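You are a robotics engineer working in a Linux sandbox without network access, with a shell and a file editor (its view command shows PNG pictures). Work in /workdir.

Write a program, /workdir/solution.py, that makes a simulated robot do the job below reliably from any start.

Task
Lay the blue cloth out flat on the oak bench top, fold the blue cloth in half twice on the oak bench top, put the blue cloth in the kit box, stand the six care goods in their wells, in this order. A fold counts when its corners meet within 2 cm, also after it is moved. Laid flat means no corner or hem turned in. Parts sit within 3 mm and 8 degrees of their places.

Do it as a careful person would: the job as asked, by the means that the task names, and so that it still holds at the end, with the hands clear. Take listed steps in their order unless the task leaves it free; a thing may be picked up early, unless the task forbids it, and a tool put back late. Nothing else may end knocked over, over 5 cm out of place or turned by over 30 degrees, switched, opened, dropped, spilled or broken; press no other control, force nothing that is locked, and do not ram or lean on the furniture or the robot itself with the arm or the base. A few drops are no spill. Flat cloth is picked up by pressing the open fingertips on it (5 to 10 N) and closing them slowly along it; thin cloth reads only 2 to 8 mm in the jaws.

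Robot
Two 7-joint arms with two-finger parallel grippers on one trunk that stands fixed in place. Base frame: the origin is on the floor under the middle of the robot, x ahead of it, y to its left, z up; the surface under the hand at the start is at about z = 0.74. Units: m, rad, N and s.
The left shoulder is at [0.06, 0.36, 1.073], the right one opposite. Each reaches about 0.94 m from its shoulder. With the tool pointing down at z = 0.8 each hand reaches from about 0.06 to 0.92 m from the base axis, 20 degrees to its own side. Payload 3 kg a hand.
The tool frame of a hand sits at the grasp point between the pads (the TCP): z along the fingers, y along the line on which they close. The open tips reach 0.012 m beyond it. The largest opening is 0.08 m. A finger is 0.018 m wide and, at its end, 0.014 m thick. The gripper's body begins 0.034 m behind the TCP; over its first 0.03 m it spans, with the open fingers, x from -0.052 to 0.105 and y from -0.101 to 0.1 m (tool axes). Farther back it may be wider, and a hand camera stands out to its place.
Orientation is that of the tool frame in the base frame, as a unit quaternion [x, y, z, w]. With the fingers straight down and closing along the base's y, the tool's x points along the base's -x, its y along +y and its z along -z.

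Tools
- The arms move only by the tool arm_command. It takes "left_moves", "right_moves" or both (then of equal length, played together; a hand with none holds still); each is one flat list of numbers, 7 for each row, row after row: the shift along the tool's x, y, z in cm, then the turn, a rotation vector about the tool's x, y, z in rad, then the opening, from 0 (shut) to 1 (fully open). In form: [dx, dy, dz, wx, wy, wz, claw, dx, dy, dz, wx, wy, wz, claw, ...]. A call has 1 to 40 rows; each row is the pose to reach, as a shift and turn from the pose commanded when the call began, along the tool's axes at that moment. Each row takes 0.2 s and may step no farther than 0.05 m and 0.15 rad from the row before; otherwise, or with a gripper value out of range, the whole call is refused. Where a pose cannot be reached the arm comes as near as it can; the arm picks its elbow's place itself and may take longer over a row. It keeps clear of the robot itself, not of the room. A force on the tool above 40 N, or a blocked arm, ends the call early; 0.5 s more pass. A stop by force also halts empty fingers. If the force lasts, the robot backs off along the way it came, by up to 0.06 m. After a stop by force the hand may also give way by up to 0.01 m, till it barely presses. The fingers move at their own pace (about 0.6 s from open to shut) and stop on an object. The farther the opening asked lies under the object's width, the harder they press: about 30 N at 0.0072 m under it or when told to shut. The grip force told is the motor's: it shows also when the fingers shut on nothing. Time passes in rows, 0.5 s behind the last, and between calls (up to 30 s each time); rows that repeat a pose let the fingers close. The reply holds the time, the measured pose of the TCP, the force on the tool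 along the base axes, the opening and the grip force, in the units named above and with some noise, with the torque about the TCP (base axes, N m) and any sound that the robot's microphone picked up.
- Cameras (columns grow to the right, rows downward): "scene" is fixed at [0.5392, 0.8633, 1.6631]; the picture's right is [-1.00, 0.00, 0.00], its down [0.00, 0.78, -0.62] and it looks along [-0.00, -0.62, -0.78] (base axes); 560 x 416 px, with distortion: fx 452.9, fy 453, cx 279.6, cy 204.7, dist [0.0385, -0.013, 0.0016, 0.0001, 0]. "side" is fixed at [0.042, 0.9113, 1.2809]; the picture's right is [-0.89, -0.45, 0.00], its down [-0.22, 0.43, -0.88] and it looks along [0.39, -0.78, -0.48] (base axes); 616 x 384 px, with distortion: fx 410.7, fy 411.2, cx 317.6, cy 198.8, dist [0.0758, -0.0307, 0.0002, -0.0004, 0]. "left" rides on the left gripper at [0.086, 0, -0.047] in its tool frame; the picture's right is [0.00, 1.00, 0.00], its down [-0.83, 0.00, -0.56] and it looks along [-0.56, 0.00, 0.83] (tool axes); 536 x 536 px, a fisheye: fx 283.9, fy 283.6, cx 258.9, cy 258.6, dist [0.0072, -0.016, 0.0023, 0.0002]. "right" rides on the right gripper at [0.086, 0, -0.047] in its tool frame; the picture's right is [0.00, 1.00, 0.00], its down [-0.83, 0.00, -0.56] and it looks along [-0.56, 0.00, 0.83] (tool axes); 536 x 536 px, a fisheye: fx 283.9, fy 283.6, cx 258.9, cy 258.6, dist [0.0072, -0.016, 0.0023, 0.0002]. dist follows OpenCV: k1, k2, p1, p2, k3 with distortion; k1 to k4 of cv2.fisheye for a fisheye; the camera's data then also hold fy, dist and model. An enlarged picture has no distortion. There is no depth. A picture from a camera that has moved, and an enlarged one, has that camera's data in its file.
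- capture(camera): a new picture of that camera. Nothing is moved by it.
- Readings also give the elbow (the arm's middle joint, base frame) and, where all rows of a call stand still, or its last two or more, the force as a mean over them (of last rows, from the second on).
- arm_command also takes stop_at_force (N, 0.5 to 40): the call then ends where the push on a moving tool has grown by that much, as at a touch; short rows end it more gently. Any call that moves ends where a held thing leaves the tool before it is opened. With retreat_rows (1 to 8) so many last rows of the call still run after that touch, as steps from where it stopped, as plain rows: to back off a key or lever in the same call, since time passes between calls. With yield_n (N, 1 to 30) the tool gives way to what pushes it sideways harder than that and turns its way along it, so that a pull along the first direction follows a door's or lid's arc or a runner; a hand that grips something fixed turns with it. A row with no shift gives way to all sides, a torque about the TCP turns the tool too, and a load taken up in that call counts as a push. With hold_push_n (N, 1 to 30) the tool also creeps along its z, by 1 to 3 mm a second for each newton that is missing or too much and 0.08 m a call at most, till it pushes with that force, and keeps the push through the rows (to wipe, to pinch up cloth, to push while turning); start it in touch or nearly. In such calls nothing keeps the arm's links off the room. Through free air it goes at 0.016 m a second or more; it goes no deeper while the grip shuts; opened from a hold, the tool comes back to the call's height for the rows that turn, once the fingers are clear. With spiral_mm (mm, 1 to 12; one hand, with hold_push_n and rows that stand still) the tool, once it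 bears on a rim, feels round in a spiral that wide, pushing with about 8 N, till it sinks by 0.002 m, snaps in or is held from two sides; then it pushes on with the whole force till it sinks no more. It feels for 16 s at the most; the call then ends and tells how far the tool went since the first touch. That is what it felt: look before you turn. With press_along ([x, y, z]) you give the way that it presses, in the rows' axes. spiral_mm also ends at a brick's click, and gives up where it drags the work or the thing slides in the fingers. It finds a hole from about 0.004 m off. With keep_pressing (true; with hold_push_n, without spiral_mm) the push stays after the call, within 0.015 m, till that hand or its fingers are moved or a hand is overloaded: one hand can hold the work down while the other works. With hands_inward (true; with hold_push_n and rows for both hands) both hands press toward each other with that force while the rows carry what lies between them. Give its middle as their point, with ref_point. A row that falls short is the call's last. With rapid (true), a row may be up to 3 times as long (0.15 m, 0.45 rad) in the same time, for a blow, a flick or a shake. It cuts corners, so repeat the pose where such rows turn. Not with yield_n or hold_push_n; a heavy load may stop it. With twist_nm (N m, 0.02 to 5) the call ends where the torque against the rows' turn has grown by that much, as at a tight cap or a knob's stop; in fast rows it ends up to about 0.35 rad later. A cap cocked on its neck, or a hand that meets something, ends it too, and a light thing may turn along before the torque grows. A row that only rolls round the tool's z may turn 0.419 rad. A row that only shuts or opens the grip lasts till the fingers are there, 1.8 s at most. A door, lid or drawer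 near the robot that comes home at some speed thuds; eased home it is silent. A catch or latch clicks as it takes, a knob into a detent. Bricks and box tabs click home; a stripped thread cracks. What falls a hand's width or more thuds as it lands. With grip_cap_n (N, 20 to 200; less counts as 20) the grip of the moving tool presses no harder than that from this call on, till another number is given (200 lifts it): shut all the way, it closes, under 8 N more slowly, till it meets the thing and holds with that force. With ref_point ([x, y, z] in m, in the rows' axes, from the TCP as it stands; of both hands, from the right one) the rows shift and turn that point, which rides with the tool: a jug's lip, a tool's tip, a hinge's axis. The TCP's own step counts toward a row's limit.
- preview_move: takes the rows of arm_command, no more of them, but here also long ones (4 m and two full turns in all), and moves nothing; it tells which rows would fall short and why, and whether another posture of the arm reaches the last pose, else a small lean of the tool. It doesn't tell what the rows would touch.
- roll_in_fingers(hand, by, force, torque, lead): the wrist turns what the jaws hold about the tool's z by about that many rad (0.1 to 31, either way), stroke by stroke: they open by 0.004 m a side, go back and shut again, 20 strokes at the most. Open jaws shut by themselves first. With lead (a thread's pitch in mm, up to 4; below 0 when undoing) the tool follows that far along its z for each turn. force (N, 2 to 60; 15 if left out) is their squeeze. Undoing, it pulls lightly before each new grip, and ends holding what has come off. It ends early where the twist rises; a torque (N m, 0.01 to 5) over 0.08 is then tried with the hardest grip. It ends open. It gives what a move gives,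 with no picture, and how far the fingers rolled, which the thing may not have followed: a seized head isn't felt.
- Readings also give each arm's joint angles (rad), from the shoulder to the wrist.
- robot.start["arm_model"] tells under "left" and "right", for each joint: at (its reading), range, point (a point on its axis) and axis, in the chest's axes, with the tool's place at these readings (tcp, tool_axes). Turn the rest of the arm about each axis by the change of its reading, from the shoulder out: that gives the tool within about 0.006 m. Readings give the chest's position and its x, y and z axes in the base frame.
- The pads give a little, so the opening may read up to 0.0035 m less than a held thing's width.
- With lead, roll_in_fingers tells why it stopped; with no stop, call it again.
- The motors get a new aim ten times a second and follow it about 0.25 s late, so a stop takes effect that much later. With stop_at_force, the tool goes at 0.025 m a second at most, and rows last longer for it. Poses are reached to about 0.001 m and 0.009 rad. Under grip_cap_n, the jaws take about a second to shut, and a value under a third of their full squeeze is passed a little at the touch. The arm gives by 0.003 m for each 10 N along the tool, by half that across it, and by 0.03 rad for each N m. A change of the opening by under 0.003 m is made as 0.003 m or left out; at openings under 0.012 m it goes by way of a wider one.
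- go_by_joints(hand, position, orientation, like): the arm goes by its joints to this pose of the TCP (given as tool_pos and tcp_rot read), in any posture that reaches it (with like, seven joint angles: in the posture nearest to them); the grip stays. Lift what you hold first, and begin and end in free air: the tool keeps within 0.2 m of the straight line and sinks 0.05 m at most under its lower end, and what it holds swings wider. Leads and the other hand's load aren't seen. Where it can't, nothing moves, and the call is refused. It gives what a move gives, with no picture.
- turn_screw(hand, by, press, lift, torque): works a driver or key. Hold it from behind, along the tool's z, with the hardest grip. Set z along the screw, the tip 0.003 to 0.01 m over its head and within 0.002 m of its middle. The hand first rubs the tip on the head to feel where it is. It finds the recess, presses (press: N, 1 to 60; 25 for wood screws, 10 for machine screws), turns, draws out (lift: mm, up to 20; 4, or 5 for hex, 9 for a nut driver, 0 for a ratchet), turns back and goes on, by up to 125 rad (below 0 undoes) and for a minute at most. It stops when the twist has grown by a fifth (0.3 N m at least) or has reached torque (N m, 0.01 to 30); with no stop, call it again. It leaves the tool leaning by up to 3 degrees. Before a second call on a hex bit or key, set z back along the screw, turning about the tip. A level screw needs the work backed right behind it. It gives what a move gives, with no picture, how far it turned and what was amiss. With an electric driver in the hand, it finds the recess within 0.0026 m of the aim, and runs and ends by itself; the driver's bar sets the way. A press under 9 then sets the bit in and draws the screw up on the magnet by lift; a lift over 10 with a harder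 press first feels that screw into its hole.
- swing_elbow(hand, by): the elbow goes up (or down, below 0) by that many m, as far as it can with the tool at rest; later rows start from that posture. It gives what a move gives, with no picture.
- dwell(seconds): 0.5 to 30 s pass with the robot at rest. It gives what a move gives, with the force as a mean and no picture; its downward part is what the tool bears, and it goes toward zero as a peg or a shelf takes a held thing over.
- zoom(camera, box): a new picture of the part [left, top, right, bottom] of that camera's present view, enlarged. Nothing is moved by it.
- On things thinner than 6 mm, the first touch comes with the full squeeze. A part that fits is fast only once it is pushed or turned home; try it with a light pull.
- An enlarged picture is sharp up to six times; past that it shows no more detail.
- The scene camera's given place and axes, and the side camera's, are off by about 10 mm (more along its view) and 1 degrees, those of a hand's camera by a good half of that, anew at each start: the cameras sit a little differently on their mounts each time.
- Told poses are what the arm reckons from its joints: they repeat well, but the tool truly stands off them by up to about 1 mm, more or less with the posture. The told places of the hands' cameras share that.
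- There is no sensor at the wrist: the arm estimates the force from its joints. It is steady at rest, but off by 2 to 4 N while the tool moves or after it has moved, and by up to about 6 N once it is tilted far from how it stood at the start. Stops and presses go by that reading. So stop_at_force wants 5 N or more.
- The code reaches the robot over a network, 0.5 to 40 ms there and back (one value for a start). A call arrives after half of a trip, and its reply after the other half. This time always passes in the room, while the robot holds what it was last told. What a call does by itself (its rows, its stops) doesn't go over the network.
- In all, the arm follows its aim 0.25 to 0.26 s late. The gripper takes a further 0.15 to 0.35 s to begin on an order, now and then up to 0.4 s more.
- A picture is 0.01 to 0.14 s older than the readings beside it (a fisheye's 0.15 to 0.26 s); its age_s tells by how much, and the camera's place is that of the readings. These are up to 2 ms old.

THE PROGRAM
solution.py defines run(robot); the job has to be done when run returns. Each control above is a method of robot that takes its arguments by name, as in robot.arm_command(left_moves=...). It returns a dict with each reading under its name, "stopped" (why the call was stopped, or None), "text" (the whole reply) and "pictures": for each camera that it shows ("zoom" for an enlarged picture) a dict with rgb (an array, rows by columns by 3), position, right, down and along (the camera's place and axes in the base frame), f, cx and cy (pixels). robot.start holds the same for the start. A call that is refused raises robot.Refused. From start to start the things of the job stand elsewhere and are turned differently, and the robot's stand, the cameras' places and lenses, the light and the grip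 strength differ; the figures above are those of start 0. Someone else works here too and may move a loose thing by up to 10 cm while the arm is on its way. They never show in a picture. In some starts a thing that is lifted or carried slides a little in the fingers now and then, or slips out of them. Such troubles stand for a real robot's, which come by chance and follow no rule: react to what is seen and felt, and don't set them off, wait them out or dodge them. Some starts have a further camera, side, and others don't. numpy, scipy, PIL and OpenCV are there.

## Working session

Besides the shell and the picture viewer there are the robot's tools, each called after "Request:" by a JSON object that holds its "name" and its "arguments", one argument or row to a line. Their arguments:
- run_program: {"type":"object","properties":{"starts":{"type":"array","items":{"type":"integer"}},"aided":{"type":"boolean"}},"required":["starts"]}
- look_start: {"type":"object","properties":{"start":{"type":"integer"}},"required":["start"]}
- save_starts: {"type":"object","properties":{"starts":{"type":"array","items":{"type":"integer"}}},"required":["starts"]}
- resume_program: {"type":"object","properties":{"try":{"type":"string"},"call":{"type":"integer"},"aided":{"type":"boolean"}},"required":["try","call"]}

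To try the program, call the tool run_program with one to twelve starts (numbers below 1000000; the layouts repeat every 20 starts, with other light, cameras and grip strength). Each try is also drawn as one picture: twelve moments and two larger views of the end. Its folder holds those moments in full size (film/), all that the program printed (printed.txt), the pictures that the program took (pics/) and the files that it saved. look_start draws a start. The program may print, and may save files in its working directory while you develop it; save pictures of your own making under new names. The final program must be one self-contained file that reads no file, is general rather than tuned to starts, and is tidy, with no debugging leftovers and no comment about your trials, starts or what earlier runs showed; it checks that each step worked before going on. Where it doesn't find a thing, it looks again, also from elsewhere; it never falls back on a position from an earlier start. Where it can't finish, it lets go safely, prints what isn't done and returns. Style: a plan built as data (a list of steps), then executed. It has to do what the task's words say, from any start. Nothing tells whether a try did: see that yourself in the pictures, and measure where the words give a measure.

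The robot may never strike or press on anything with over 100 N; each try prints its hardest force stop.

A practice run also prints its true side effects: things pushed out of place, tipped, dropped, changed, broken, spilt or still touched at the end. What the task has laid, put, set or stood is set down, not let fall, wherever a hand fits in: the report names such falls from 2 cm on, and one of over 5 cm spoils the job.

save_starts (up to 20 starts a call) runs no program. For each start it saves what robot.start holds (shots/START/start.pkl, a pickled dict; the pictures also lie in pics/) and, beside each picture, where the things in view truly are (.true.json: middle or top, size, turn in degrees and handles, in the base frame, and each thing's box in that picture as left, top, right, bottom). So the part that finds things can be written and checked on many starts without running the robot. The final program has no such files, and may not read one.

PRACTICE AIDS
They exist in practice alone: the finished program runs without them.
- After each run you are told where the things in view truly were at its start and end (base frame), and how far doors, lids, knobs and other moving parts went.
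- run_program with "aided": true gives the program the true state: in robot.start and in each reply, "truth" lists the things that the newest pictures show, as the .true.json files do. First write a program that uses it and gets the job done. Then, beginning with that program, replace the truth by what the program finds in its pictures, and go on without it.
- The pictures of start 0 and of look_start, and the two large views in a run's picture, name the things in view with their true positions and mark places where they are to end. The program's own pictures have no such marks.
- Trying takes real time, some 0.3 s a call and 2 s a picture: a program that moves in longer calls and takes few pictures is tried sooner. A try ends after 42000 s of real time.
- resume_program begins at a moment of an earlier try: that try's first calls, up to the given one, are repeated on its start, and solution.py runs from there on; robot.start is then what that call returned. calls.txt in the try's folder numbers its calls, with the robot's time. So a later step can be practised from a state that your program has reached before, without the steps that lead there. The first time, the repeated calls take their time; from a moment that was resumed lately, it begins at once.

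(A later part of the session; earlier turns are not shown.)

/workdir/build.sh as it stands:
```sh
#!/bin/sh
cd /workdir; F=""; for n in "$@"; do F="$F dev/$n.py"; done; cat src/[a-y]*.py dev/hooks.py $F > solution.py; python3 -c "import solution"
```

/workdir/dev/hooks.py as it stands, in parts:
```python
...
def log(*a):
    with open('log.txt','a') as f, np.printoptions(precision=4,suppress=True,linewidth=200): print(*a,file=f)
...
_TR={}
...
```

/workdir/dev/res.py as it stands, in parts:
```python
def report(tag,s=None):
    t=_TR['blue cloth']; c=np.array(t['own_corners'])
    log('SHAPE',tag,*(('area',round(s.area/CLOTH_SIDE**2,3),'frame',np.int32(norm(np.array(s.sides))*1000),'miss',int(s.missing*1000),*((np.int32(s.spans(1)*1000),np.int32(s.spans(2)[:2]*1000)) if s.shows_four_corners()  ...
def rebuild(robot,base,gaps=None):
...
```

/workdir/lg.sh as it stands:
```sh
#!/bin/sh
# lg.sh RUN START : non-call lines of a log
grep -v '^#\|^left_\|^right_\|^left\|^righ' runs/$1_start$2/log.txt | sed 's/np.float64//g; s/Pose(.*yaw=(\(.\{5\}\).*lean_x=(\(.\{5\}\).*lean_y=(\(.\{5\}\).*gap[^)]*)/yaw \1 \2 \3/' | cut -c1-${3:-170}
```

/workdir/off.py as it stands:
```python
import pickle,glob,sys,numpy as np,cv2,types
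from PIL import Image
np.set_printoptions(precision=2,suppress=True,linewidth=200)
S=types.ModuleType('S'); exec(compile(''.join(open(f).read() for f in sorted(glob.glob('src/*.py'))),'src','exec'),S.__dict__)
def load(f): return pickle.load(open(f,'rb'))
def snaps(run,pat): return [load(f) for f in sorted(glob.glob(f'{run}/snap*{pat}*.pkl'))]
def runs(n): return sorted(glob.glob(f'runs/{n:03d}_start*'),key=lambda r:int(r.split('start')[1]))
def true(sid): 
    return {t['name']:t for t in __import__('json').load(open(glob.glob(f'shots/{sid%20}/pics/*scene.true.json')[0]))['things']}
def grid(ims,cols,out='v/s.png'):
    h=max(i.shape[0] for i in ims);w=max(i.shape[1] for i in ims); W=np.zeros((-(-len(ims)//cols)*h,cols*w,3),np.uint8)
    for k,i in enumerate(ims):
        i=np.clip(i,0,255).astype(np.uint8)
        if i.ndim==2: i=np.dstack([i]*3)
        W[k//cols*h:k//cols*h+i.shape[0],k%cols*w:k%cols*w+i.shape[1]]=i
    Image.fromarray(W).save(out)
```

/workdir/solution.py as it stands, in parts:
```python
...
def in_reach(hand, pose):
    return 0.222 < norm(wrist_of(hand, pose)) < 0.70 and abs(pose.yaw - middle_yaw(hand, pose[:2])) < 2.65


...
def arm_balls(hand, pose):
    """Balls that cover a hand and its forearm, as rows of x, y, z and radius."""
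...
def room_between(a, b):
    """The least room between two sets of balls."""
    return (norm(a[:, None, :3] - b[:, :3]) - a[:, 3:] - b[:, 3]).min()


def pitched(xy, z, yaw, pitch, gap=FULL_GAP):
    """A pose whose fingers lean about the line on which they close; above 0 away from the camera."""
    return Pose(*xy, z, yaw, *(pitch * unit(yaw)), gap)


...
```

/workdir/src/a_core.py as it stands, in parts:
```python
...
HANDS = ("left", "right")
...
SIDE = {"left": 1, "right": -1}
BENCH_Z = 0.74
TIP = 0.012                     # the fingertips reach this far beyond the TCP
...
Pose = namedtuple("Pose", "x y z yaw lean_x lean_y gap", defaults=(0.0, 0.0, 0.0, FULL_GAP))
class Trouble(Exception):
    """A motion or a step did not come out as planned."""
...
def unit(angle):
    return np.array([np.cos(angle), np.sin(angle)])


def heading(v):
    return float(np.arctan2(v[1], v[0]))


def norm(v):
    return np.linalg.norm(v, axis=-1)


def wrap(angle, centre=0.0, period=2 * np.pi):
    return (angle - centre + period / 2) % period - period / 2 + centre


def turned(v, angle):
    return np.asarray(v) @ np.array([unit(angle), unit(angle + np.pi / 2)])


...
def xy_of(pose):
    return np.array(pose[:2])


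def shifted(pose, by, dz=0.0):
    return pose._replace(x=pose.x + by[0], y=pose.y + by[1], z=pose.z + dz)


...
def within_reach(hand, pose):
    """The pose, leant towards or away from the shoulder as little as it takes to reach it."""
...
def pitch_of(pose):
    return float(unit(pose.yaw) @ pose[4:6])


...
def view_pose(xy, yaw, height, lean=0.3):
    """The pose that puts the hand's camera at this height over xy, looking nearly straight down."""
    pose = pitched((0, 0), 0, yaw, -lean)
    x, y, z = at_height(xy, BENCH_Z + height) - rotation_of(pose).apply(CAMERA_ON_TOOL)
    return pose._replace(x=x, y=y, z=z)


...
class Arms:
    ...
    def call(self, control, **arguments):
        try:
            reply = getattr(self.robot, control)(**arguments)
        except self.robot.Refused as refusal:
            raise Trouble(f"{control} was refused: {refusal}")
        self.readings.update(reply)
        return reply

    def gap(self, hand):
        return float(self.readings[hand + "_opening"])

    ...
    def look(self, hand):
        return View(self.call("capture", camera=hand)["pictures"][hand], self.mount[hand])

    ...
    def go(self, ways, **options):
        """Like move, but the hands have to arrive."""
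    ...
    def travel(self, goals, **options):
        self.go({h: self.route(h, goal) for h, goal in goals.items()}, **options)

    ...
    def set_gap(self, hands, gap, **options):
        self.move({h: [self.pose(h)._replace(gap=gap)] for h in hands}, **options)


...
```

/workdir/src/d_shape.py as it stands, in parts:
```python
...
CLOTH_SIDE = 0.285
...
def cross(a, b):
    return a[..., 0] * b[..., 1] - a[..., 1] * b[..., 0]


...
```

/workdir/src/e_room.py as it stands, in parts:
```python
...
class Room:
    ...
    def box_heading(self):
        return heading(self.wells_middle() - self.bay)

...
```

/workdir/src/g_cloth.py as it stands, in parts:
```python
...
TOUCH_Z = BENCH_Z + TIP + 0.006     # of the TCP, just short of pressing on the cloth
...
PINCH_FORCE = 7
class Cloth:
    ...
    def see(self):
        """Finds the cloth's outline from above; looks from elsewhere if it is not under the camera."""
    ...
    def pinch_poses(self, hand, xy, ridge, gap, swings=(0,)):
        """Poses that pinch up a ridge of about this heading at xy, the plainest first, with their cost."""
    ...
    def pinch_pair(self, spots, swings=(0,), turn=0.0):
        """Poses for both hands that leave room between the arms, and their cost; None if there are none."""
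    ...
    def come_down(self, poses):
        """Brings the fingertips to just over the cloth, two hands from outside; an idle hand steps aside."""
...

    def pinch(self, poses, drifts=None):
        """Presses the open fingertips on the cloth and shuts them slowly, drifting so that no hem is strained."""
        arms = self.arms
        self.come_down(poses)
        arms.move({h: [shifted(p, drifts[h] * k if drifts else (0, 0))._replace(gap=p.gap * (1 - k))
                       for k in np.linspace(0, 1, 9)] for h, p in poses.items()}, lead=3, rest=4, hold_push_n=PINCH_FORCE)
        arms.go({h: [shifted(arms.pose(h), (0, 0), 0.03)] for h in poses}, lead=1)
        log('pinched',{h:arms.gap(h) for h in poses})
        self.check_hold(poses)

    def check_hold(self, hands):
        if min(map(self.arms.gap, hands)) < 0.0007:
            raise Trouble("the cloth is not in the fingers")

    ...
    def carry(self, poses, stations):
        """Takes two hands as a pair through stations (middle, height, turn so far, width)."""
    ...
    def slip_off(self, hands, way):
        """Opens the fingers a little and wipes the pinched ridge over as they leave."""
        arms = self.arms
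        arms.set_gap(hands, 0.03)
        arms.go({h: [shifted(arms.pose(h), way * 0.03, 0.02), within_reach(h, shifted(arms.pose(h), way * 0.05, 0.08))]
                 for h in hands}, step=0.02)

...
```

```bash
cd /workdir && python3 - <<'E'
import re
s=open('src/g_cloth.py').read()
s=s.replace("def pinch(self, poses, drifts=None):","def pinch(self, poses, drifts=None, force=PINCH_FORCE):").replace("lead=3, rest=4, hold_push_n=PINCH_FORCE)","lead=3, rest=4, hold_push_n=force)")
open('src/g_cloth.py','w').write(s)
E
cat > dev/fold.py <<'E'
def fold(self,centre,across,pair_end,facing,end,gap,force=7,pinched=None):
    arms=self.arms; turn=wrap(pair_end-heading(across)); width=norm(across); way=unit(facing)
    found=self.pinch_pair([(centre+SIDE[h]*across/2,heading(across),gap) for h in HANDS])
    if not found: raise Trouble('no pair')
    poses=found[1]; log('FOLD',[np.array(p) for p in poses.values()],turn)
    self.pinch(poses,force=force)
    top=BENCH_Z+CLOTH_SIDE/2+.03; start=end-way*.20
    arms.go(self.carry(poses,[(centre,top,0,width)]+[(centre+(start-centre)*k,top,turn*k,width) for k in(.33,.67,1)]),step=.025,rest=2)
    self.check_hold(HANDS)
    arms.look('right'); arms.look('left'); report('hang'); log('z',np.array(_TR['blue cloth']['own_corners'])[:,2]-top)
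    arms.go(self.carry(poses,[(end-.02*way,TOUCH_Z+.012,turn,width),(end,TOUCH_Z+.004,turn,width)]),step=.025)
    self.slip_off(HANDS,way)
def midline(s):
    c=np.array([v.xy for v in s.corners]); m=(c+np.roll(c,-1,0))/2
    across=max((m[0]-m[2],m[1]-m[3]),key=lambda d:abs(d[1])); return c.mean(0),across*np.sign(across[1])*(1-.044/norm(across))
E
cat > dev/e10.py <<'E'
def run(robot):
    a,room,C=rebuild(robot,'011_start2'); work=room.work
    TAG[0]='see3'; s=C.see(); report(3,s)
    TAG[0]='f1'; fold(C,*midline(s),0.0,-np.pi/2,work+[0,-.07],.044)
    TAG[0]='see_f1'; s=C.see(); report('f1',s); log('CALL',_N[0])
    across=s.sides[0]*np.sign(s.sides[0][1]); across=across*.106/norm(across)
    TAG[0]='f2'; fold(C,s.centre,across,np.pi/2,0.0,np.array([room.bay[0]+.065,work[1]]),.06,18)
    TAG[0]='see_f2'; s=C.see(); report('f2',s)
E
./build.sh res fold e10
```

```text
(no output)
```

Request:
{"name": "resume_program", "arguments": {
  "try": "011_start2",
  "call": 66,
  "aided": true
}}

```text
start 2: the program ran to its end; ended at 170 s after 29 calls; force stops 0; side effects: none; picture: runs/013_start2/film.png
truly, at the start (base frame, m): blue cloth middle [0.53, 0.279, 0.759], its own corners [[0.459, 0.334, 0.76], [0.521, 0.277, 0.74], [0.5, 0.222, 0.742], [0.576, 0.364, 0.741]], 26% lying open; oak bench top top [0.59, -0.09, 0.74], turned -90.0 degrees; kit box top [0.5, -0.268, 0.744], turned -90.0 degrees; teal wash bottle middle [0.283, -0.321, 0.775], turned 44.0 degrees; yellow wax stick middle [0.377, -0.058, 0.768], turned -34.0 degrees; pink polish jar middle [0.299, -0.205, 0.761], turned 108.0 degrees; red dusting brush middle [0.355, -0.404, 0.768], turned 11.0 degrees; green silk reel middle [0.36, -0.578, 0.763], turned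 87.0 degrees; purple pearl vial middle [0.33, -0.513, 0.765], turned -81.0 degrees; navy kit box middle [0.5, -0.32, 0.753], turned -90.0 degrees
truly, at the end (base frame, m): blue cloth middle [0.532, 0.079, 0.746], its own corners [[0.513, 0.153, 0.741], [0.455, 0.148, 0.743], [0.46, 0.147, 0.742], [0.482, 0.121, 0.741]], 26% lying open; oak bench top top [0.59, -0.09, 0.74], turned -90.0 degrees; kit box top [0.5, -0.268, 0.744], turned -90.0 degrees; teal wash bottle middle [0.283, -0.321, 0.775], turned 44.0 degrees; yellow wax stick middle [0.511, -0.538, 0.768], turned -98.0 degrees; pink polish jar middle [0.299, -0.205, 0.761], turned 108.0 degrees; red dusting brush middle [0.355, -0.404, 0.768], turned 11.0 degrees; green silk reel middle [0.36, -0.578, 0.763], turned 87.0 degrees; purple pearl vial middle [0.33, -0.513, 0.765], turned -81.0 degrees; purple seed bead jar middle [0.875, 0.23, 0.782], turned -81.0 degrees
```

```bash
cd /workdir; ./lg.sh 013 2 250; python3 t14.py 4 380 013/2
```

```text
SHAPE 3 area 0.987 frame [288 288] miss 8 [285 282 278 282] [394 403] | open 0.99 top 0.744 [287 284 283 286 399 408] [[-163, 116], [-118, -168], [162, -114], [119, 165]]
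FOLD [array([ 0.5404,  0.2014,  0.758 , -1.4094,  0.    , -0.    ,  0.044 ]), array([ 0.5786, -0.0335,  0.758 ,  1.7322, -0.    ,  0.    ,  0.044 ])] -1.7321503254652217
pinched {'left': 0.0022, 'right': 0.0018}
SHAPE hang | open 0.07 top 0.915 [283  13 280  11 279 284] [[140, 4], [-143, 8], [-139, -5], [141, -7]]
z [-0.1415 -0.1385 -0.1395 -0.1395]
SHAPE f1 area 0.51 frame [146 290] miss 5 | open 0.51 top 0.754 [288   8 283   7 284 287] [[143, 6], [-145, 2], [-141, -6], [142, -2]]
CALL 16
FOLD [array([ 0.5262,  0.1182,  0.758 , -1.5708,  0.    , -0.3   ,  0.06  ]), array([ 0.5262,  0.0122,  0.758 ,  1.5708, -0.    ,  0.3   ,  0.06  ])] -4.371139006309477e-08
pinched {'left': 0.0029, 'right': 0.004}
SHAPE hang | open 0.11 top 0.926 [56  9 44 33 50 53] [[28, 10], [-28, 6], [-21, -1], [19, -15]]
z [-0.1195 -0.1255 -0.1265 -0.1405]
SHAPE f2 area 0.263 frame [148 150] miss 7 | open 0.26 top 0.771 [58  5 34 44 53 38] [[36, 11], [-22, 6], [-17, 5], [5, -21]]
```

View /workdir/v/s.png

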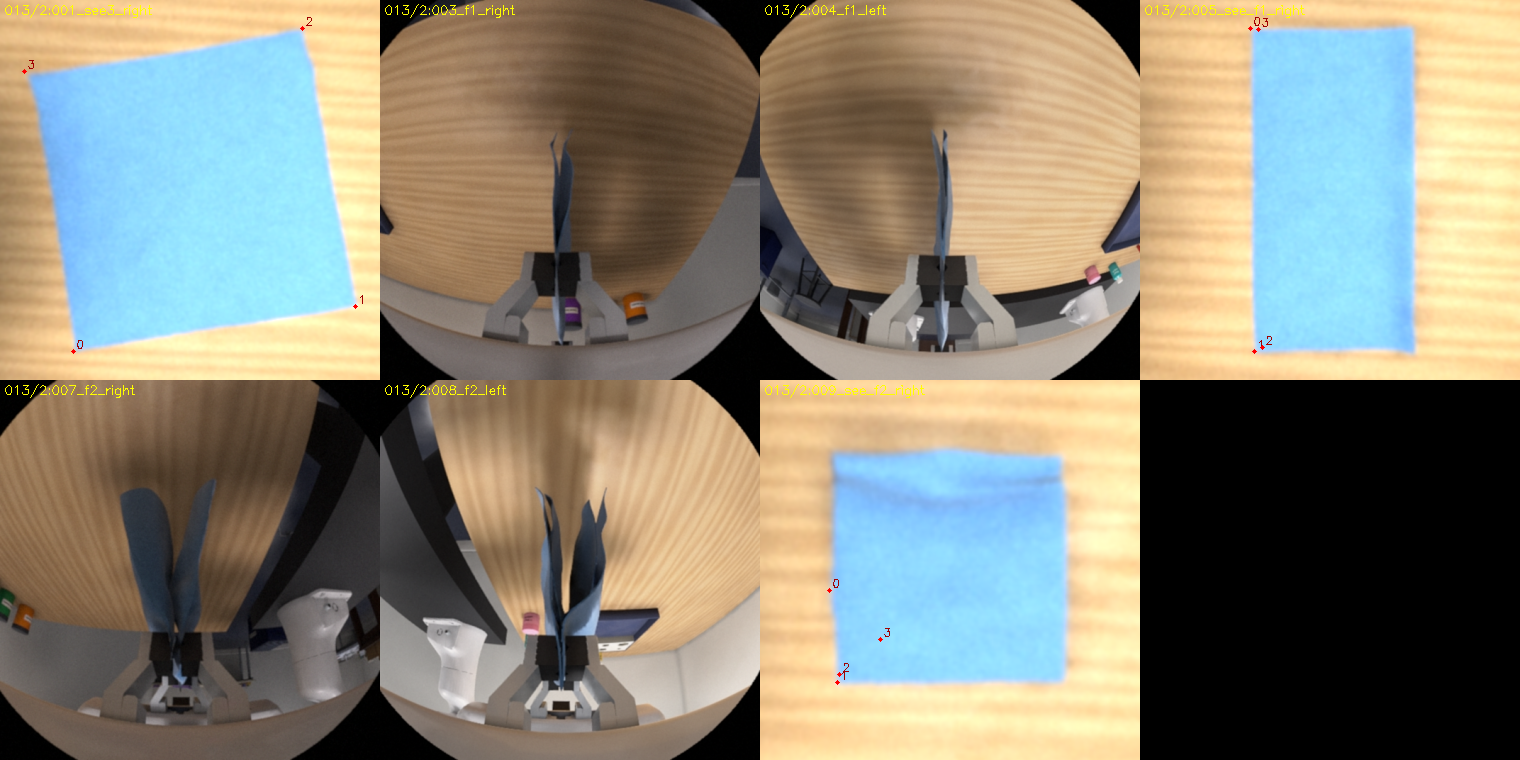

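```bash
cd /workdir && python3 - <<'E'
from off import *
import solution as Z
for c in ([.48,.08],[.53,.0],[.53,.08],[.53,.2],[.6,.08],[.63,.0],[.63,.2]):
  for z in (.758,.91):
    row=[]
    for hd in (90,60,45,30,15,0,-15):
        h=np.radians(hd); best=(-1,)
        for pl,pr in ((.3,.3),(.35,.35),(.15,.35),(.35,.15)):
            P={'left':Z.pitched(c+.053*Z.unit(h),z,h-np.pi,pl,.044),'right':Z.pitched(c-.053*Z.unit(h),z,h,pr,.044)}
            if all(Z.in_reach(k,p) for k,p in P.items()):
                best=max(best,(round(Z.room_between(*[Z.arm_balls(k,p) for k,p in P.items()])*1000),pl,pr))
        row.append(best[0])
    print(c,z,row)
E
cat kin.py | head -40
```

```text
[0.48, 0.08] 0.758 [37, 37, 37, 37, 37, 30, 4]
[0.48, 0.08] 0.91 [37, 37, 37, 37, 37, 20, -1]
[0.53, 0.0] 0.758 [37, 37, 37, 37, 37, 29, -1]
[0.53, 0.0] 0.91 [37, 37, 37, 37, 37, 22, -1]
[0.53, 0.08] 0.758 [37, 37, 37, 37, 37, 19, -1]
[0.53, 0.08] 0.91 [37, 37, 37, 37, 37, 7, -1]
[0.53, 0.2] 0.758 [37, 37, 37, 37, 31, 6, -1]
[0.53, 0.2] 0.91 [37, 37, 37, 37, 21, -1, -1]
[0.6, 0.08] 0.758 [37, 37, 37, 37, 37, 2, -1]
[0.6, 0.08] 0.91 [37, 37, 37, 37, 34, -1, -1]
[0.63, 0.0] 0.758 [37, 37, 37, 37, 37, -1, -1]
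[0.63, 0.0] 0.91 [37, 37, 37, 37, 37, -1, -1]
[0.63, 0.2] 0.758 [37, 37, 37, 37, 12, -1, -1]
[0.63, 0.2] 0.91 [37, 37, 37, 37, 0, -1, -1]
import numpy as np,pickle
from scipy.spatial.transform import Rotation as Rot
from scipy.optimize import least_squares
st=pickle.load(open('shots/0/start.pkl','rb')); M=st['arm_model']; CH=np.array([0,0,1.073])
def fk(h,q):
    m=M[h]; R=np.eye(3); t=np.zeros(3); pts=[]
    for a,p,q0,qi in zip(m['axis'],m['point'],m['at'],q):
        pts.append(R@np.array(p)+t+CH)
        r=Rot.from_rotvec(np.array(a)/np.linalg.norm(a)*(qi-q0)).as_matrix()
        t=t+R@(np.array(p)-r@np.array(p)); R=R@r
    return R@np.array(m['tcp'])+t+CH, Rot.from_matrix(R@np.array(m['tool_axes']).T), pts
def down(yaw=0., pitch=0., roll=0.):
    return Rot.from_euler('z',yaw)*Rot.from_euler('y',-pitch)*Rot.from_euler('x',roll)*Rot.from_quat([0,1,0,0])
def ik(h,p,R,q0=None):
    m=M[h]; lo,hi=np.array(m['range']).T; q0=np.array(m['at']) if q0 is None else q0
    def f(q):
        P,Q,_=fk(h,q); return np.r_[(P-p)*10,(Q*R.inv()).as_rotvec()*2,(q-q0)*.01,q[2]*.02]
    r=least_squares(f,np.clip(q0,lo+.01,hi-.01),bounds=(lo,hi)); P,Q,pts=fk(h,r.x)
    return r.x,np.linalg.norm(P-p),(Q*R.inv()).magnitude(),pts
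if __name__=='__main__':
    np.set_printoptions(precision=2,suppress=True)
    for pitch in(0,.3,.5,.7,.9):
        for r in np.arange(.74,1.,.01):
            q,e,a,_=ik('right',np.array([.06+r,-.36,.755]),down(0,pitch))
            if e>.001 or q[3]<.55: print('pitch',pitch,'reach',round(r-.01,2),q);break
    for z in(.98,1.1,1.25,1.4):
      for r in(.65,.72,.8):
        for pitch in(1.2,1.57):
            q,e,a,pts=ik('right',np.array([.06+r,-.36,z]),down(0,pitch)); print(z,r,pitch,q,round(e,3),round(a,2),pts[3])
```

```bash
cd /workdir && cat >> dev/res.py <<'E'
def variant():
    import fcntl
    with open('/workdir/queue.txt','r+') as f:
        fcntl.flock(f,fcntl.LOCK_EX); L=f.read().strip().split('\n'); f.seek(0); f.truncate(); f.write('\n'.join(L[1:]))
    log('VARIANT',L[0]); return eval('dict('+L[0]+')')
E
cat > dev/fold.py <<'E'
def fold(self,centre,across,pair_end,facing,end,gap,force=7,sweep=.13,low=.105,wipe=True):
    arms=self.arms; turn=wrap(pair_end-heading(across)); width=norm(across); way=unit(facing)
    found=self.pinch_pair([(centre+SIDE[h]*across/2,heading(across),gap) for h in HANDS])
    if not found: raise Trouble('no pair')
    poses=found[1]; log('FOLD',[np.array(p) for p in poses.values()],turn)
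    self.pinch(poses,force=force)
    top=BENCH_Z+.165; start=end-way*(sweep+.12)
    arms.go(self.carry(poses,[(centre,top,0,width)]+[(centre+(start-centre)*k,top,turn*k,width) for k in(.33,.67,1)]),step=.025,rest=2)
    self.check_hold(HANDS)
    arms.look('left'); c=np.array(_TR['blue cloth']['own_corners']); log('hang',np.int32(np.c_[turned(c[:,:2]-start,-facing),c[:,2]-top]*1000).tolist())
    arms.go(self.carry(poses,[(start,BENCH_Z+.15,turn,width),(end-.12*way,BENCH_Z+low,turn,width),(end-.015*way,TOUCH_Z+.012,turn,width),(end,TOUCH_Z+.003,turn,width)]),step=.025)
    if wipe: self.slip_off(HANDS,way)
    else:
        arms.set_gap(HANDS,.02); arms.go({h:[within_reach(h,shifted(arms.pose(h),SIDE[h]*.03*unit(pair_end),.08))] for h in HANDS},step=.02)
    self.spine=(end,facing)
def midline(s):
    c=np.array([v.xy for v in s.corners]); m=(c+np.roll(c,-1,0))/2
    across=max((m[0]-m[2],m[1]-m[3]),key=lambda d:abs(d[1])); return c.mean(0),across*np.sign(across[1])*(1-.044/norm(across))
def drag(self,lift=.055,back=.012,ahead=.04,tip=.003):
    arms,room=self.arms,self.room; R='right'; xy,facing=self.spine; way=unit(facing); gap=back+ahead
    pose=min((p for c,p in self.pinch_poses(R,xy+way*(ahead-back)/2,facing+np.pi/2,gap)),key=lambda p:abs(pitch_of(p))+.01*abs(p.yaw))
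    pose=pose._replace(z=BENCH_Z+TIP+tip); self.come_down({R:pose})
    arms.go({R:[shifted(pose,(xy-xy_of(pose))*k)._replace(gap=gap*(1-k)) for k in np.linspace(0,1,7)]},rest=3); log('regrip',arms.gap(R)); arms.look(R)
    self.check_hold([R]); pose=arms.pose(R); into=unit(room.box_heading()); turn=wrap(room.box_heading()-facing)
    at=lambda d,z,k=1:Pose(*(room.bay+into*d),z,pose.yaw+turn*k,0,0,0.)
    z=BENCH_Z+TIP+lift
    arms.go({R:[shifted(pose,way*.03,.015),at(-.17,z),at(-.06,z)]},step=.02); arms.look(R); arms.call('capture',camera='scene')
    arms.go({R:[at(-.01,z),at(.04,BENCH_Z+TIP+.016),at(.052,BENCH_Z+TIP+.011)]},step=.02)
    arms.set_gap([R],.018); arms.go({R:[shifted(arms.pose(R),(0,0),.1)]},step=.02)
E
cat > dev/e10.py <<'E'
def run(robot):
    V=variant(); a,room,C=rebuild(robot,'011_start2'); work=room.work; hd=np.radians(V.get('hd',30))
    TAG[0]='see3'; s=C.see(); report(3,s)
    if s.area>.06:
        TAG[0]='f1'; fold(C,*midline(s),hd+np.pi/2,hd+np.pi,work-.07*unit(hd),.044,sweep=.10)
        log('CALL',_N[0]); TAG[0]='see_f1'; s=C.see(); report('f1',s)
    across=s.sides[0]*np.sign(s.sides[0]@unit(hd)); across=across*.106/norm(across)
    TAG[0]='f2'; fold(C,s.centre,across,hd,hd-np.pi/2,np.array([room.bay[0]-.02,work[1]-.03]),V['gap'],V['force'],wipe=False)
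    log('CALL',_N[0]); TAG[0]='see_f2'; s=C.see(); report('f2',s)
    TAG[0]='box'; drag(C); TAG[0]='see_box'; a.travel({'right':view_pose(room.bay,0,.3,.4)}); a.look('right'); report('box')
E
./build.sh res fold e10; echo "gap=.044,force=18" > queue.txt
```

```text
(no output)
```

Request:
{"name": "resume_program", "arguments": {
  "try": "011_start2",
  "call": 66,
  "aided": true
}}

```text
start 2: the program ran to its end; ended at 187 s after 39 calls; force stops 0; side effects: none; picture: runs/014_start2/film.png
truly, at the start (base frame, m): blue cloth middle [0.53, 0.279, 0.759], its own corners [[0.459, 0.334, 0.76], [0.521, 0.277, 0.74], [0.5, 0.222, 0.742], [0.576, 0.364, 0.741]], 26% lying open; oak bench top top [0.59, -0.09, 0.74], turned -90.0 degrees; kit box top [0.5, -0.268, 0.744], turned -90.0 degrees; teal wash bottle middle [0.283, -0.321, 0.775], turned 44.0 degrees; yellow wax stick middle [0.377, -0.058, 0.768], turned -34.0 degrees; pink polish jar middle [0.299, -0.205, 0.761], turned 108.0 degrees; red dusting brush middle [0.355, -0.404, 0.768], turned 11.0 degrees; green silk reel middle [0.36, -0.578, 0.763], turned 87.0 degrees; purple pearl vial middle [0.33, -0.513, 0.765], turned -81.0 degrees; navy kit box middle [0.5, -0.32, 0.753], turned -90.0 degrees
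truly, at the end (base frame, m): blue cloth middle [0.484, -0.239, 0.752], its own corners [[0.457, -0.133, 0.741], [0.441, -0.171, 0.74], [0.591, -0.213, 0.752], [0.58, -0.199, 0.749]], 33% lying open; oak bench top top [0.59, -0.09, 0.74], turned -90.0 degrees; kit box top [0.5, -0.268, 0.744], turned -90.0 degrees; teal wash bottle middle [0.283, -0.321, 0.775], turned 44.0 degrees; yellow wax stick middle [0.511, -0.538, 0.768], turned -98.0 degrees; pink polish jar middle [0.299, -0.205, 0.761], turned 108.0 degrees; red dusting brush middle [0.355, -0.404, 0.768], turned 11.0 degrees; green silk reel middle [0.36, -0.578, 0.763], turned 87.0 degrees; purple pearl vial middle [0.33, -0.513, 0.765], turned -81.0 degrees; navy kit box middle [0.5, -0.32, 0.753], turned -90.0 degrees
```

```bash
cd /workdir; ./lg.sh 014 2 250; python3 t14.py 4 380 014/2
```

```text
VARIANT gap=.044,force=18
SHAPE 3 area 0.987 frame [287 288] miss 8 [285 283 276 281] [394 402] | open 0.99 top 0.744 [287 284 283 286 399 408] [[-163, 116], [-118, -168], [162, -114], [119, 165]]
FOLD [array([ 0.541 ,  0.2014,  0.758 , -1.4125,  0.    , -0.    ,  0.044 ]), array([ 0.5784, -0.0326,  0.758 ,  1.7291, -0.    ,  0.    ,  0.044 ])] 0.36529146001466817
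pinched {'left': 0.0022, 'right': 0.0018}
hang [[14, -139, -143], [2, 143, -140], [-13, 135, -140], [-3, -142, -141]]
CALL 12
SHAPE f1 area 0.502 frame [144 293] miss 9 | open 0.51 top 0.754 [288   8 281   4 282 288] [[-73, 122], [71, -128], [72, -120], [-69, 124]]
FOLD [array([ 0.563 ,  0.0953,  0.758 , -2.6201, -0.2601, -0.1494,  0.044 ]), array([0.4711, 0.0425, 0.758 , 0.5215, 0.2601, 0.1494, 0.044 ])] 0.002132604200375088
pinched {'left': 0.0108, 'right': 0.0018}
hang [[-8, -2, -164], [65, -57, -164], [5, 76, -128], [-14, 61, -144]]
CALL 24
SHAPE f2 area 0.347 frame [200 208] miss 60 | open 0.35 top 0.777 [ 99 156  28 145 171 143] [[-89, 20], [-47, -70], [82, 18], [55, 30]]
regrip 0.0022
SHAPE box | open 0.33 top 0.787 [ 41 156  18 139 156 142] [[-60, 46], [-76, 8], [74, -34], [63, -20]]
```

View /workdir/v/s.png

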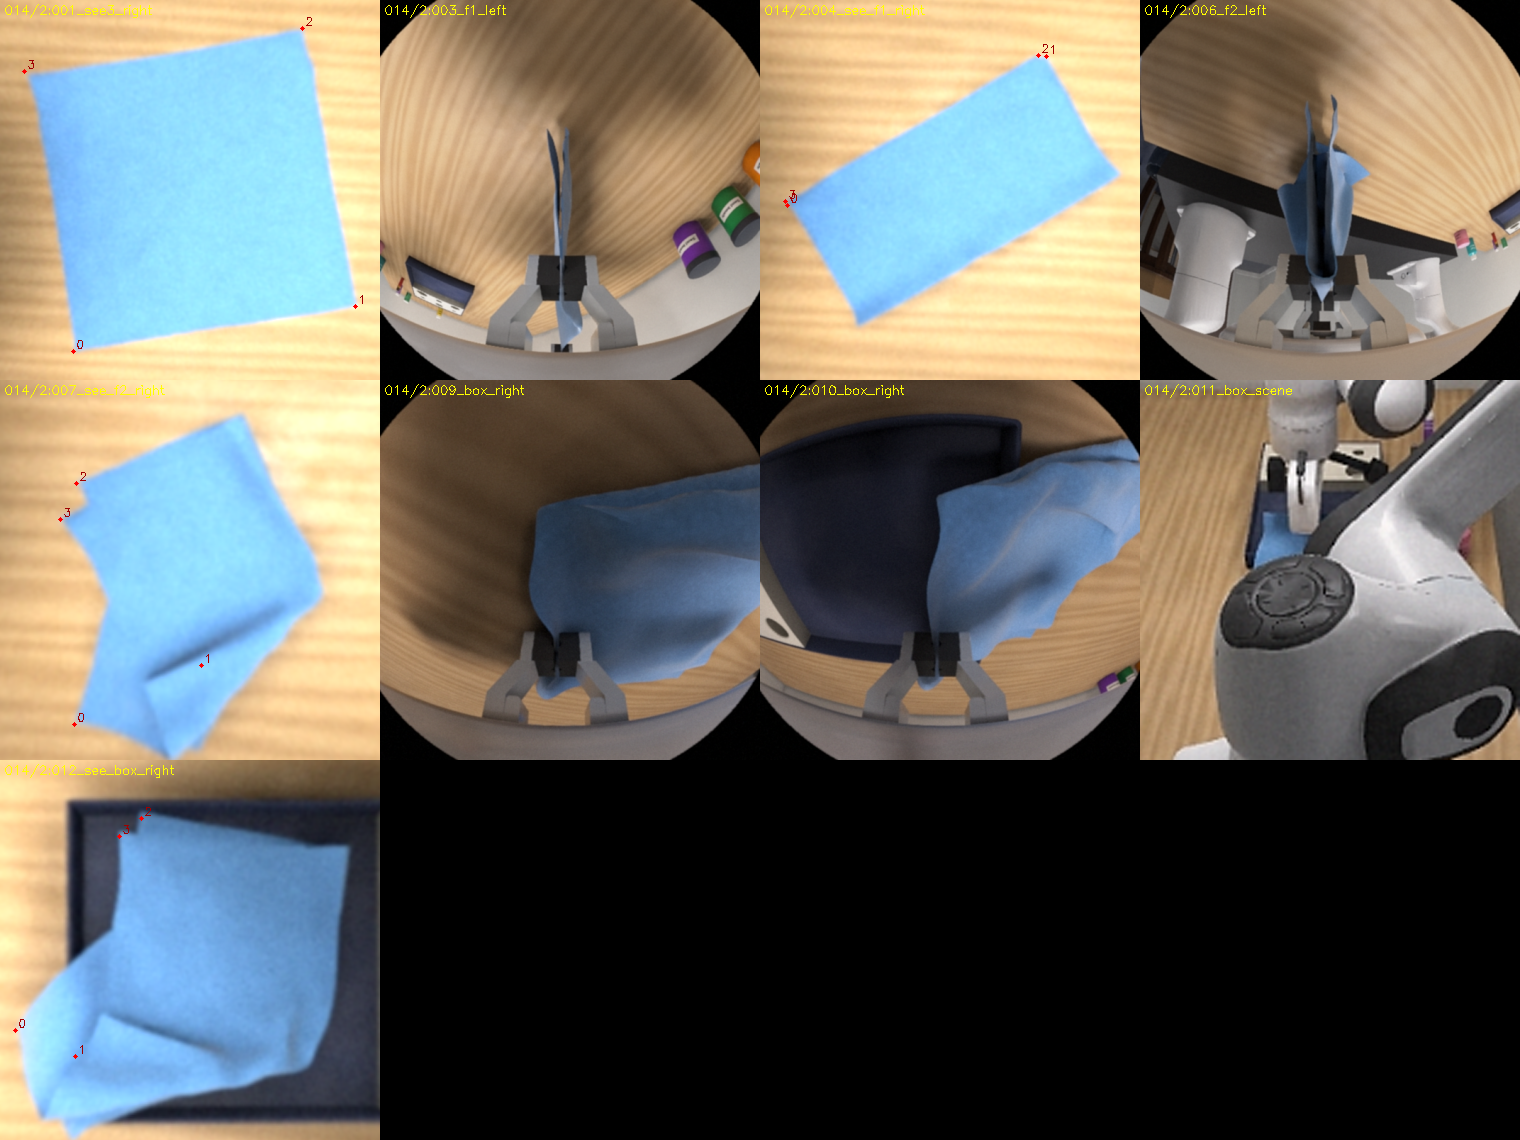

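```bash
cd /workdir && cat >> dev/fold.py <<'E'
def strip_line(s,toward):
    c=np.array([v.xy for v in s.corners]); m=(c+np.roll(c,-1,0))/2
    across=min((m[0]-m[2],m[1]-m[3]),key=norm); return c.mean(0),across*np.sign(across@toward)
def fold_one(self,centre,across,facing,end,gap,force=7,sweep=.13,low=.105):
    arms=self.arms; R='right'; way=unit(facing); turn=wrap(facing+np.pi/2-heading(across),0,np.pi)
    pose=self.pinch_poses(R,centre,heading(across),gap)[0][1]; log('FOLD1',np.array(pose),turn)
    self.pinch({R:pose},force=force); top=BENCH_Z+.165; start=end-way*(sweep+.12)
    at=lambda xy,z,k=1:within_reach(R,Pose(*xy,z,pose.yaw+turn*k,0,0,0.))
    arms.go({R:[at(centre,top,0),at(start,top)]},step=.025,rest=2)
    arms.look(R); c=np.array(_TR['blue cloth']['own_corners']); log('hang',np.int32(np.c_[turned(c[:,:2]-start,-facing),c[:,2]-top]*1000).tolist())
    arms.go({R:[at(start,BENCH_Z+.15),at(end-.12*way,BENCH_Z+low),at(end-.015*way,TOUCH_Z+.012),at(end,TOUCH_Z+.003)]},step=.025)
    arms.set_gap([R],.02); arms.go({R:[shifted(arms.pose(R),(0,0),.08)]},step=.02); self.spine=(end,facing)
E
cat > dev/e10.py <<'E'
def run(robot):
    V=variant(); a,room,C=rebuild(robot,'011_start2'); work=room.work; hd=np.radians(30)
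    TAG[0]='pre'; s=C.see(); report('f1',s); centre,across=strip_line(s,unit(hd)); TAG[0]='f2'
    if V.get('one'): fold_one(C,centre+V.get('off',0)*across/norm(across),across,-np.pi/2,np.array([room.bay[0],work[1]-.06]),V['gap'],V['force'])
    else: fold(C,centre,across*.106/norm(across),hd,hd-np.pi/2,np.array([room.bay[0]-.02,work[1]-.03]),V['gap'],V['force'],wipe=False)
    log('CALL',_N[0]); TAG[0]='see_f2'; s=C.see(); report('f2',s)
    if s.area>.29*CLOTH_SIDE**2: return
    TAG[0]='box'; drag(C); TAG[0]='see_box'; a.travel({'right':view_pose(room.bay,0,.3,.4)}); a.look('right'); report('box')
E
./build.sh res fold e10; printf "gap=.072,force=18\none=1,gap=.072,force=18\none=1,gap=.072,force=8\n" > queue.txt
```

```text
(no output)
```

Request:
{"name": "resume_program", "arguments": {
  "try": "014_start2",
  "call": 78,
  "aided": true
}}

```text
start 2: the program ran to its end; ended at 186 s after 27 calls; force stops 0; side effects: none; picture: runs/015_start2/film.png
truly, at the start (base frame, m): blue cloth middle [0.53, 0.279, 0.759], its own corners [[0.459, 0.334, 0.76], [0.521, 0.277, 0.74], [0.5, 0.222, 0.742], [0.576, 0.364, 0.741]], 26% lying open; oak bench top top [0.59, -0.09, 0.74], turned -90.0 degrees; kit box top [0.5, -0.268, 0.744], turned -90.0 degrees; teal wash bottle middle [0.283, -0.321, 0.775], turned 44.0 degrees; yellow wax stick middle [0.377, -0.058, 0.768], turned -34.0 degrees; pink polish jar middle [0.299, -0.205, 0.761], turned 108.0 degrees; red dusting brush middle [0.355, -0.404, 0.768], turned 11.0 degrees; green silk reel middle [0.36, -0.578, 0.763], turned 87.0 degrees; purple pearl vial middle [0.33, -0.513, 0.765], turned -81.0 degrees; navy kit box middle [0.5, -0.32, 0.753], turned -90.0 degrees
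truly, at the end (base frame, m): blue cloth middle [0.513, -0.266, 0.747], its own corners [[0.587, -0.199, 0.745], [0.571, -0.19, 0.747], [0.584, -0.205, 0.745], [0.592, -0.22, 0.759]], 27% lying open; oak bench top top [0.59, -0.09, 0.74], turned -90.0 degrees; kit box top [0.5, -0.268, 0.744], turned -90.0 degrees; teal wash bottle middle [0.283, -0.321, 0.775], turned 44.0 degrees; yellow wax stick middle [0.511, -0.538, 0.768], turned -98.0 degrees; pink polish jar middle [0.299, -0.205, 0.761], turned 108.0 degrees; red dusting brush middle [0.355, -0.404, 0.768], turned 11.0 degrees; green silk reel middle [0.36, -0.578, 0.763], turned 87.0 degrees; purple pearl vial middle [0.33, -0.513, 0.765], turned -81.0 degrees; navy kit box middle [0.5, -0.32, 0.753], turned -90.0 degrees
```

Request:
{"name": "resume_program", "arguments": {
  "try": "014_start2",
  "call": 78,
  "aided": true
}}

```text
start 2: the program ran to its end; ended at 188 s after 27 calls; force stops 0; side effects: none; picture: runs/016_start2/film.png
truly, at the start (base frame, m): blue cloth middle [0.53, 0.279, 0.759], its own corners [[0.459, 0.334, 0.76], [0.521, 0.277, 0.74], [0.5, 0.222, 0.742], [0.576, 0.364, 0.741]], 26% lying open; oak bench top top [0.59, -0.09, 0.74], turned -90.0 degrees; kit box top [0.5, -0.268, 0.744], turned -90.0 degrees; teal wash bottle middle [0.283, -0.321, 0.775], turned 44.0 degrees; yellow wax stick middle [0.377, -0.058, 0.768], turned -34.0 degrees; pink polish jar middle [0.299, -0.205, 0.761], turned 108.0 degrees; red dusting brush middle [0.355, -0.404, 0.768], turned 11.0 degrees; green silk reel middle [0.36, -0.578, 0.763], turned 87.0 degrees; purple pearl vial middle [0.33, -0.513, 0.765], turned -81.0 degrees; navy kit box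 middle [0.5, -0.32, 0.753], turned -90.0 degrees
truly, at the end (base frame, m): blue cloth middle [0.507, -0.265, 0.747], its own corners [[0.574, -0.189, 0.745], [0.56, -0.188, 0.745], [0.567, -0.202, 0.745], [0.576, -0.194, 0.745]], 26% lying open; oak bench top top [0.59, -0.09, 0.74], turned -90.0 degrees; kit box top [0.5, -0.268, 0.744], turned -90.0 degrees; teal wash bottle middle [0.283, -0.321, 0.775], turned 44.0 degrees; yellow wax stick middle [0.511, -0.538, 0.768], turned -98.0 degrees; pink polish jar middle [0.299, -0.205, 0.761], turned 108.0 degrees; red dusting brush middle [0.355, -0.404, 0.768], turned 11.0 degrees; green silk reel middle [0.36, -0.578, 0.763], turned 87.0 degrees; purple pearl vial middle [0.33, -0.513, 0.765], turned -81.0 degrees; navy kit box middle [0.5, -0.32, 0.753], turned -90.0 degrees
```

Request:
{"name": "resume_program", "arguments": {
  "try": "014_start2",
  "call": 78,
  "aided": true
}}

```text
start 2: the program ran to its end; ended at 181 s after 27 calls; force stops 0; side effects: none; picture: runs/017_start2/film.png
truly, at the start (base frame, m): blue cloth middle [0.53, 0.279, 0.759], its own corners [[0.459, 0.334, 0.76], [0.521, 0.277, 0.74], [0.5, 0.222, 0.742], [0.576, 0.364, 0.741]], 26% lying open; oak bench top top [0.59, -0.09, 0.74], turned -90.0 degrees; kit box top [0.5, -0.268, 0.744], turned -90.0 degrees; teal wash bottle middle [0.283, -0.321, 0.775], turned 44.0 degrees; yellow wax stick middle [0.377, -0.058, 0.768], turned -34.0 degrees; pink polish jar middle [0.299, -0.205, 0.761], turned 108.0 degrees; red dusting brush middle [0.355, -0.404, 0.768], turned 11.0 degrees; green silk reel middle [0.36, -0.578, 0.763], turned 87.0 degrees; purple pearl vial middle [0.33,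 -0.513, 0.765], turned -81.0 degrees; navy kit box middle [0.5, -0.32, 0.753], turned -90.0 degrees
truly, at the end (base frame, m): blue cloth middle [0.502, -0.266, 0.748], its own corners [[0.563, -0.19, 0.745], [0.545, -0.183, 0.748], [0.57, -0.199, 0.745], [0.567, -0.202, 0.746]], 26% lying open; oak bench top top [0.59, -0.09, 0.74], turned -90.0 degrees; kit box top [0.5, -0.268, 0.744], turned -90.0 degrees; teal wash bottle middle [0.283, -0.321, 0.775], turned 44.0 degrees; yellow wax stick middle [0.511, -0.538, 0.768], turned -98.0 degrees; pink polish jar middle [0.299, -0.205, 0.761], turned 108.0 degrees; red dusting brush middle [0.355, -0.404, 0.768], turned 11.0 degrees; green silk reel middle [0.36, -0.578, 0.763], turned 87.0 degrees; purple pearl vial middle [0.33, -0.513, 0.765], turned -81.0 degrees; navy kit box middle [0.5, -0.32, 0.753], turned -90.0 degrees
```

```bash
cd /workdir; for r in 015 016 017; do ./lg.sh $r 2 250 | grep -v 'FOLD\|SHAPE f1'; done; python3 t14.py 5 300 015/2:3,4,6,7,9 016/2:3,4,6,7,9 017/2:3,4,6,7,9
```

```text
VARIANT gap=.072,force=18
pinched {'left': 0.0032, 'right': 0.0029}
hang [[-4, 70, -130], [-8, 52, -140], [8, 65, -127], [-18, 75, -123]]
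CALL 12
SHAPE f2 area 0.264 frame [148 154] miss 11 | open 0.27 top 0.756 [19 24  8  3  8 22] [[3, 2], [-16, 3], [7, -6], [6, 2]]
regrip 0.0029
SHAPE box | open 0.27 top 0.764 [18 19 22 25  6 38] [[3, 4], [-13, 13], [0, -2], [8, -17]]
VARIANT one=1,gap=.072,force=18
pinched {'right': 0.0032}
hang [[-17, 56, -135], [-5, 43, -140], [18, 54, -129], [-28, 53, -135]]
CALL 12
SHAPE f2 area 0.26 frame [148 149] miss 8 | open 0.26 top 0.755 [16 19 13  1 13 16] [[5, 2], [-11, 6], [0, -10], [5, 3]]
regrip 0.0083
SHAPE box | open 0.26 top 0.763 [14 15 12  5 14 17] [[5, 4], [-9, 5], [-2, -9], [7, -1]]
VARIANT one=1,gap=.072,force=8
pinched {'right': 0.0029}
hang [[2, 33, -145], [-5, 20, -152], [7, 51, -132], [-31, 48, -134]]
CALL 12
SHAPE f2 area 0.266 frame [149 160] miss 15 | open 0.27 top 0.76 [21 41 14  7 21 29] [[1, 4], [-19, 12], [12, -15], [7, -1]]
regrip 0.0029
SHAPE box | open 0.26 top 0.767 [19 29  4 12 11 29] [[2, 4], [-16, 11], [9, -6], [6, -9]]
```

View /workdir/v/s.png

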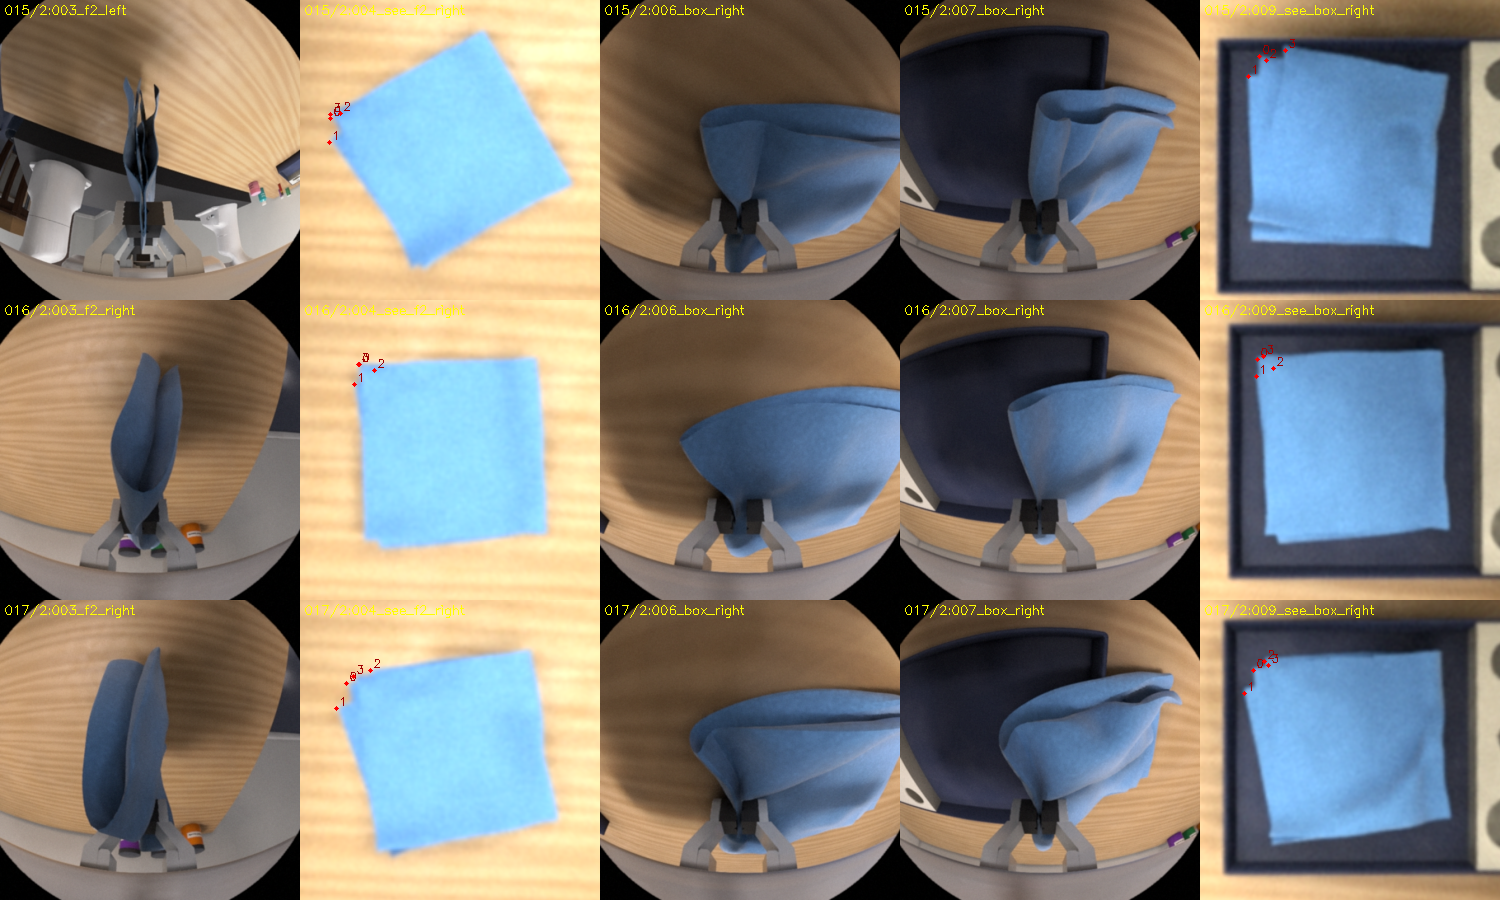

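```bash
cd /workdir && cat >> dev/fold.py <<'E'
def drag2(self,s,deep=.032,gap=.044,force=6,lift=.055):
    arms,room=self.arms,self.room; R='right'; into=unit(room.box_heading())
    c=np.array([v.xy for v in s.corners]); a,b=c[np.argsort(-c@into)[:2]]; way=unit(wrap(heading(a-b)+np.pi/2,heading(into),np.pi))
    edge=s.points[np.abs(cross(s.points-(a+b)/2,way))<.01]; edge=edge[np.argmax(edge@way)]; line=(a+b)/2+way*((edge-(a+b)/2)@way-deep)
    pose=self.pinch_poses(R,line+way*gap/2,heading(way)+np.pi/2,gap)[0][1]
    self.pinch({R:pose._replace(z=pose.z+.004)},{R:-way*gap/2},force); arms.look(R)
    pose=arms.pose(R); turn=wrap(heading(into)-heading(way))
    at=lambda d,z,k=1:Pose(*(room.bay+into*d),z,pose.yaw+turn*k,0,0,0.)
    z=BENCH_Z+TIP+lift
    arms.go({R:[shifted(pose,way*.03,.005),at(-.17,z),at(-.06,z),at(-.02,z),at(.03,BENCH_Z+TIP+.016),at(.044,BENCH_Z+TIP+.011)]},step=.02)
    arms.set_gap([R],.024); arms.go({R:[shifted(arms.pose(R),(0,0),.1)]},step=.02)
E
sed -i 's/drag(C);/drag2(C,s,**V.get("d",{}));/' dev/e10.py; ./build.sh res fold e10; printf "one=1,gap=.072,force=30\none=1,gap=.072,force=18,off=.025,d=dict(force=14)\none=1,gap=.08,force=18,off=.012,d=dict(deep=.02,gap=.034)\n" > queue.txt
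```

```text
(no output)
```

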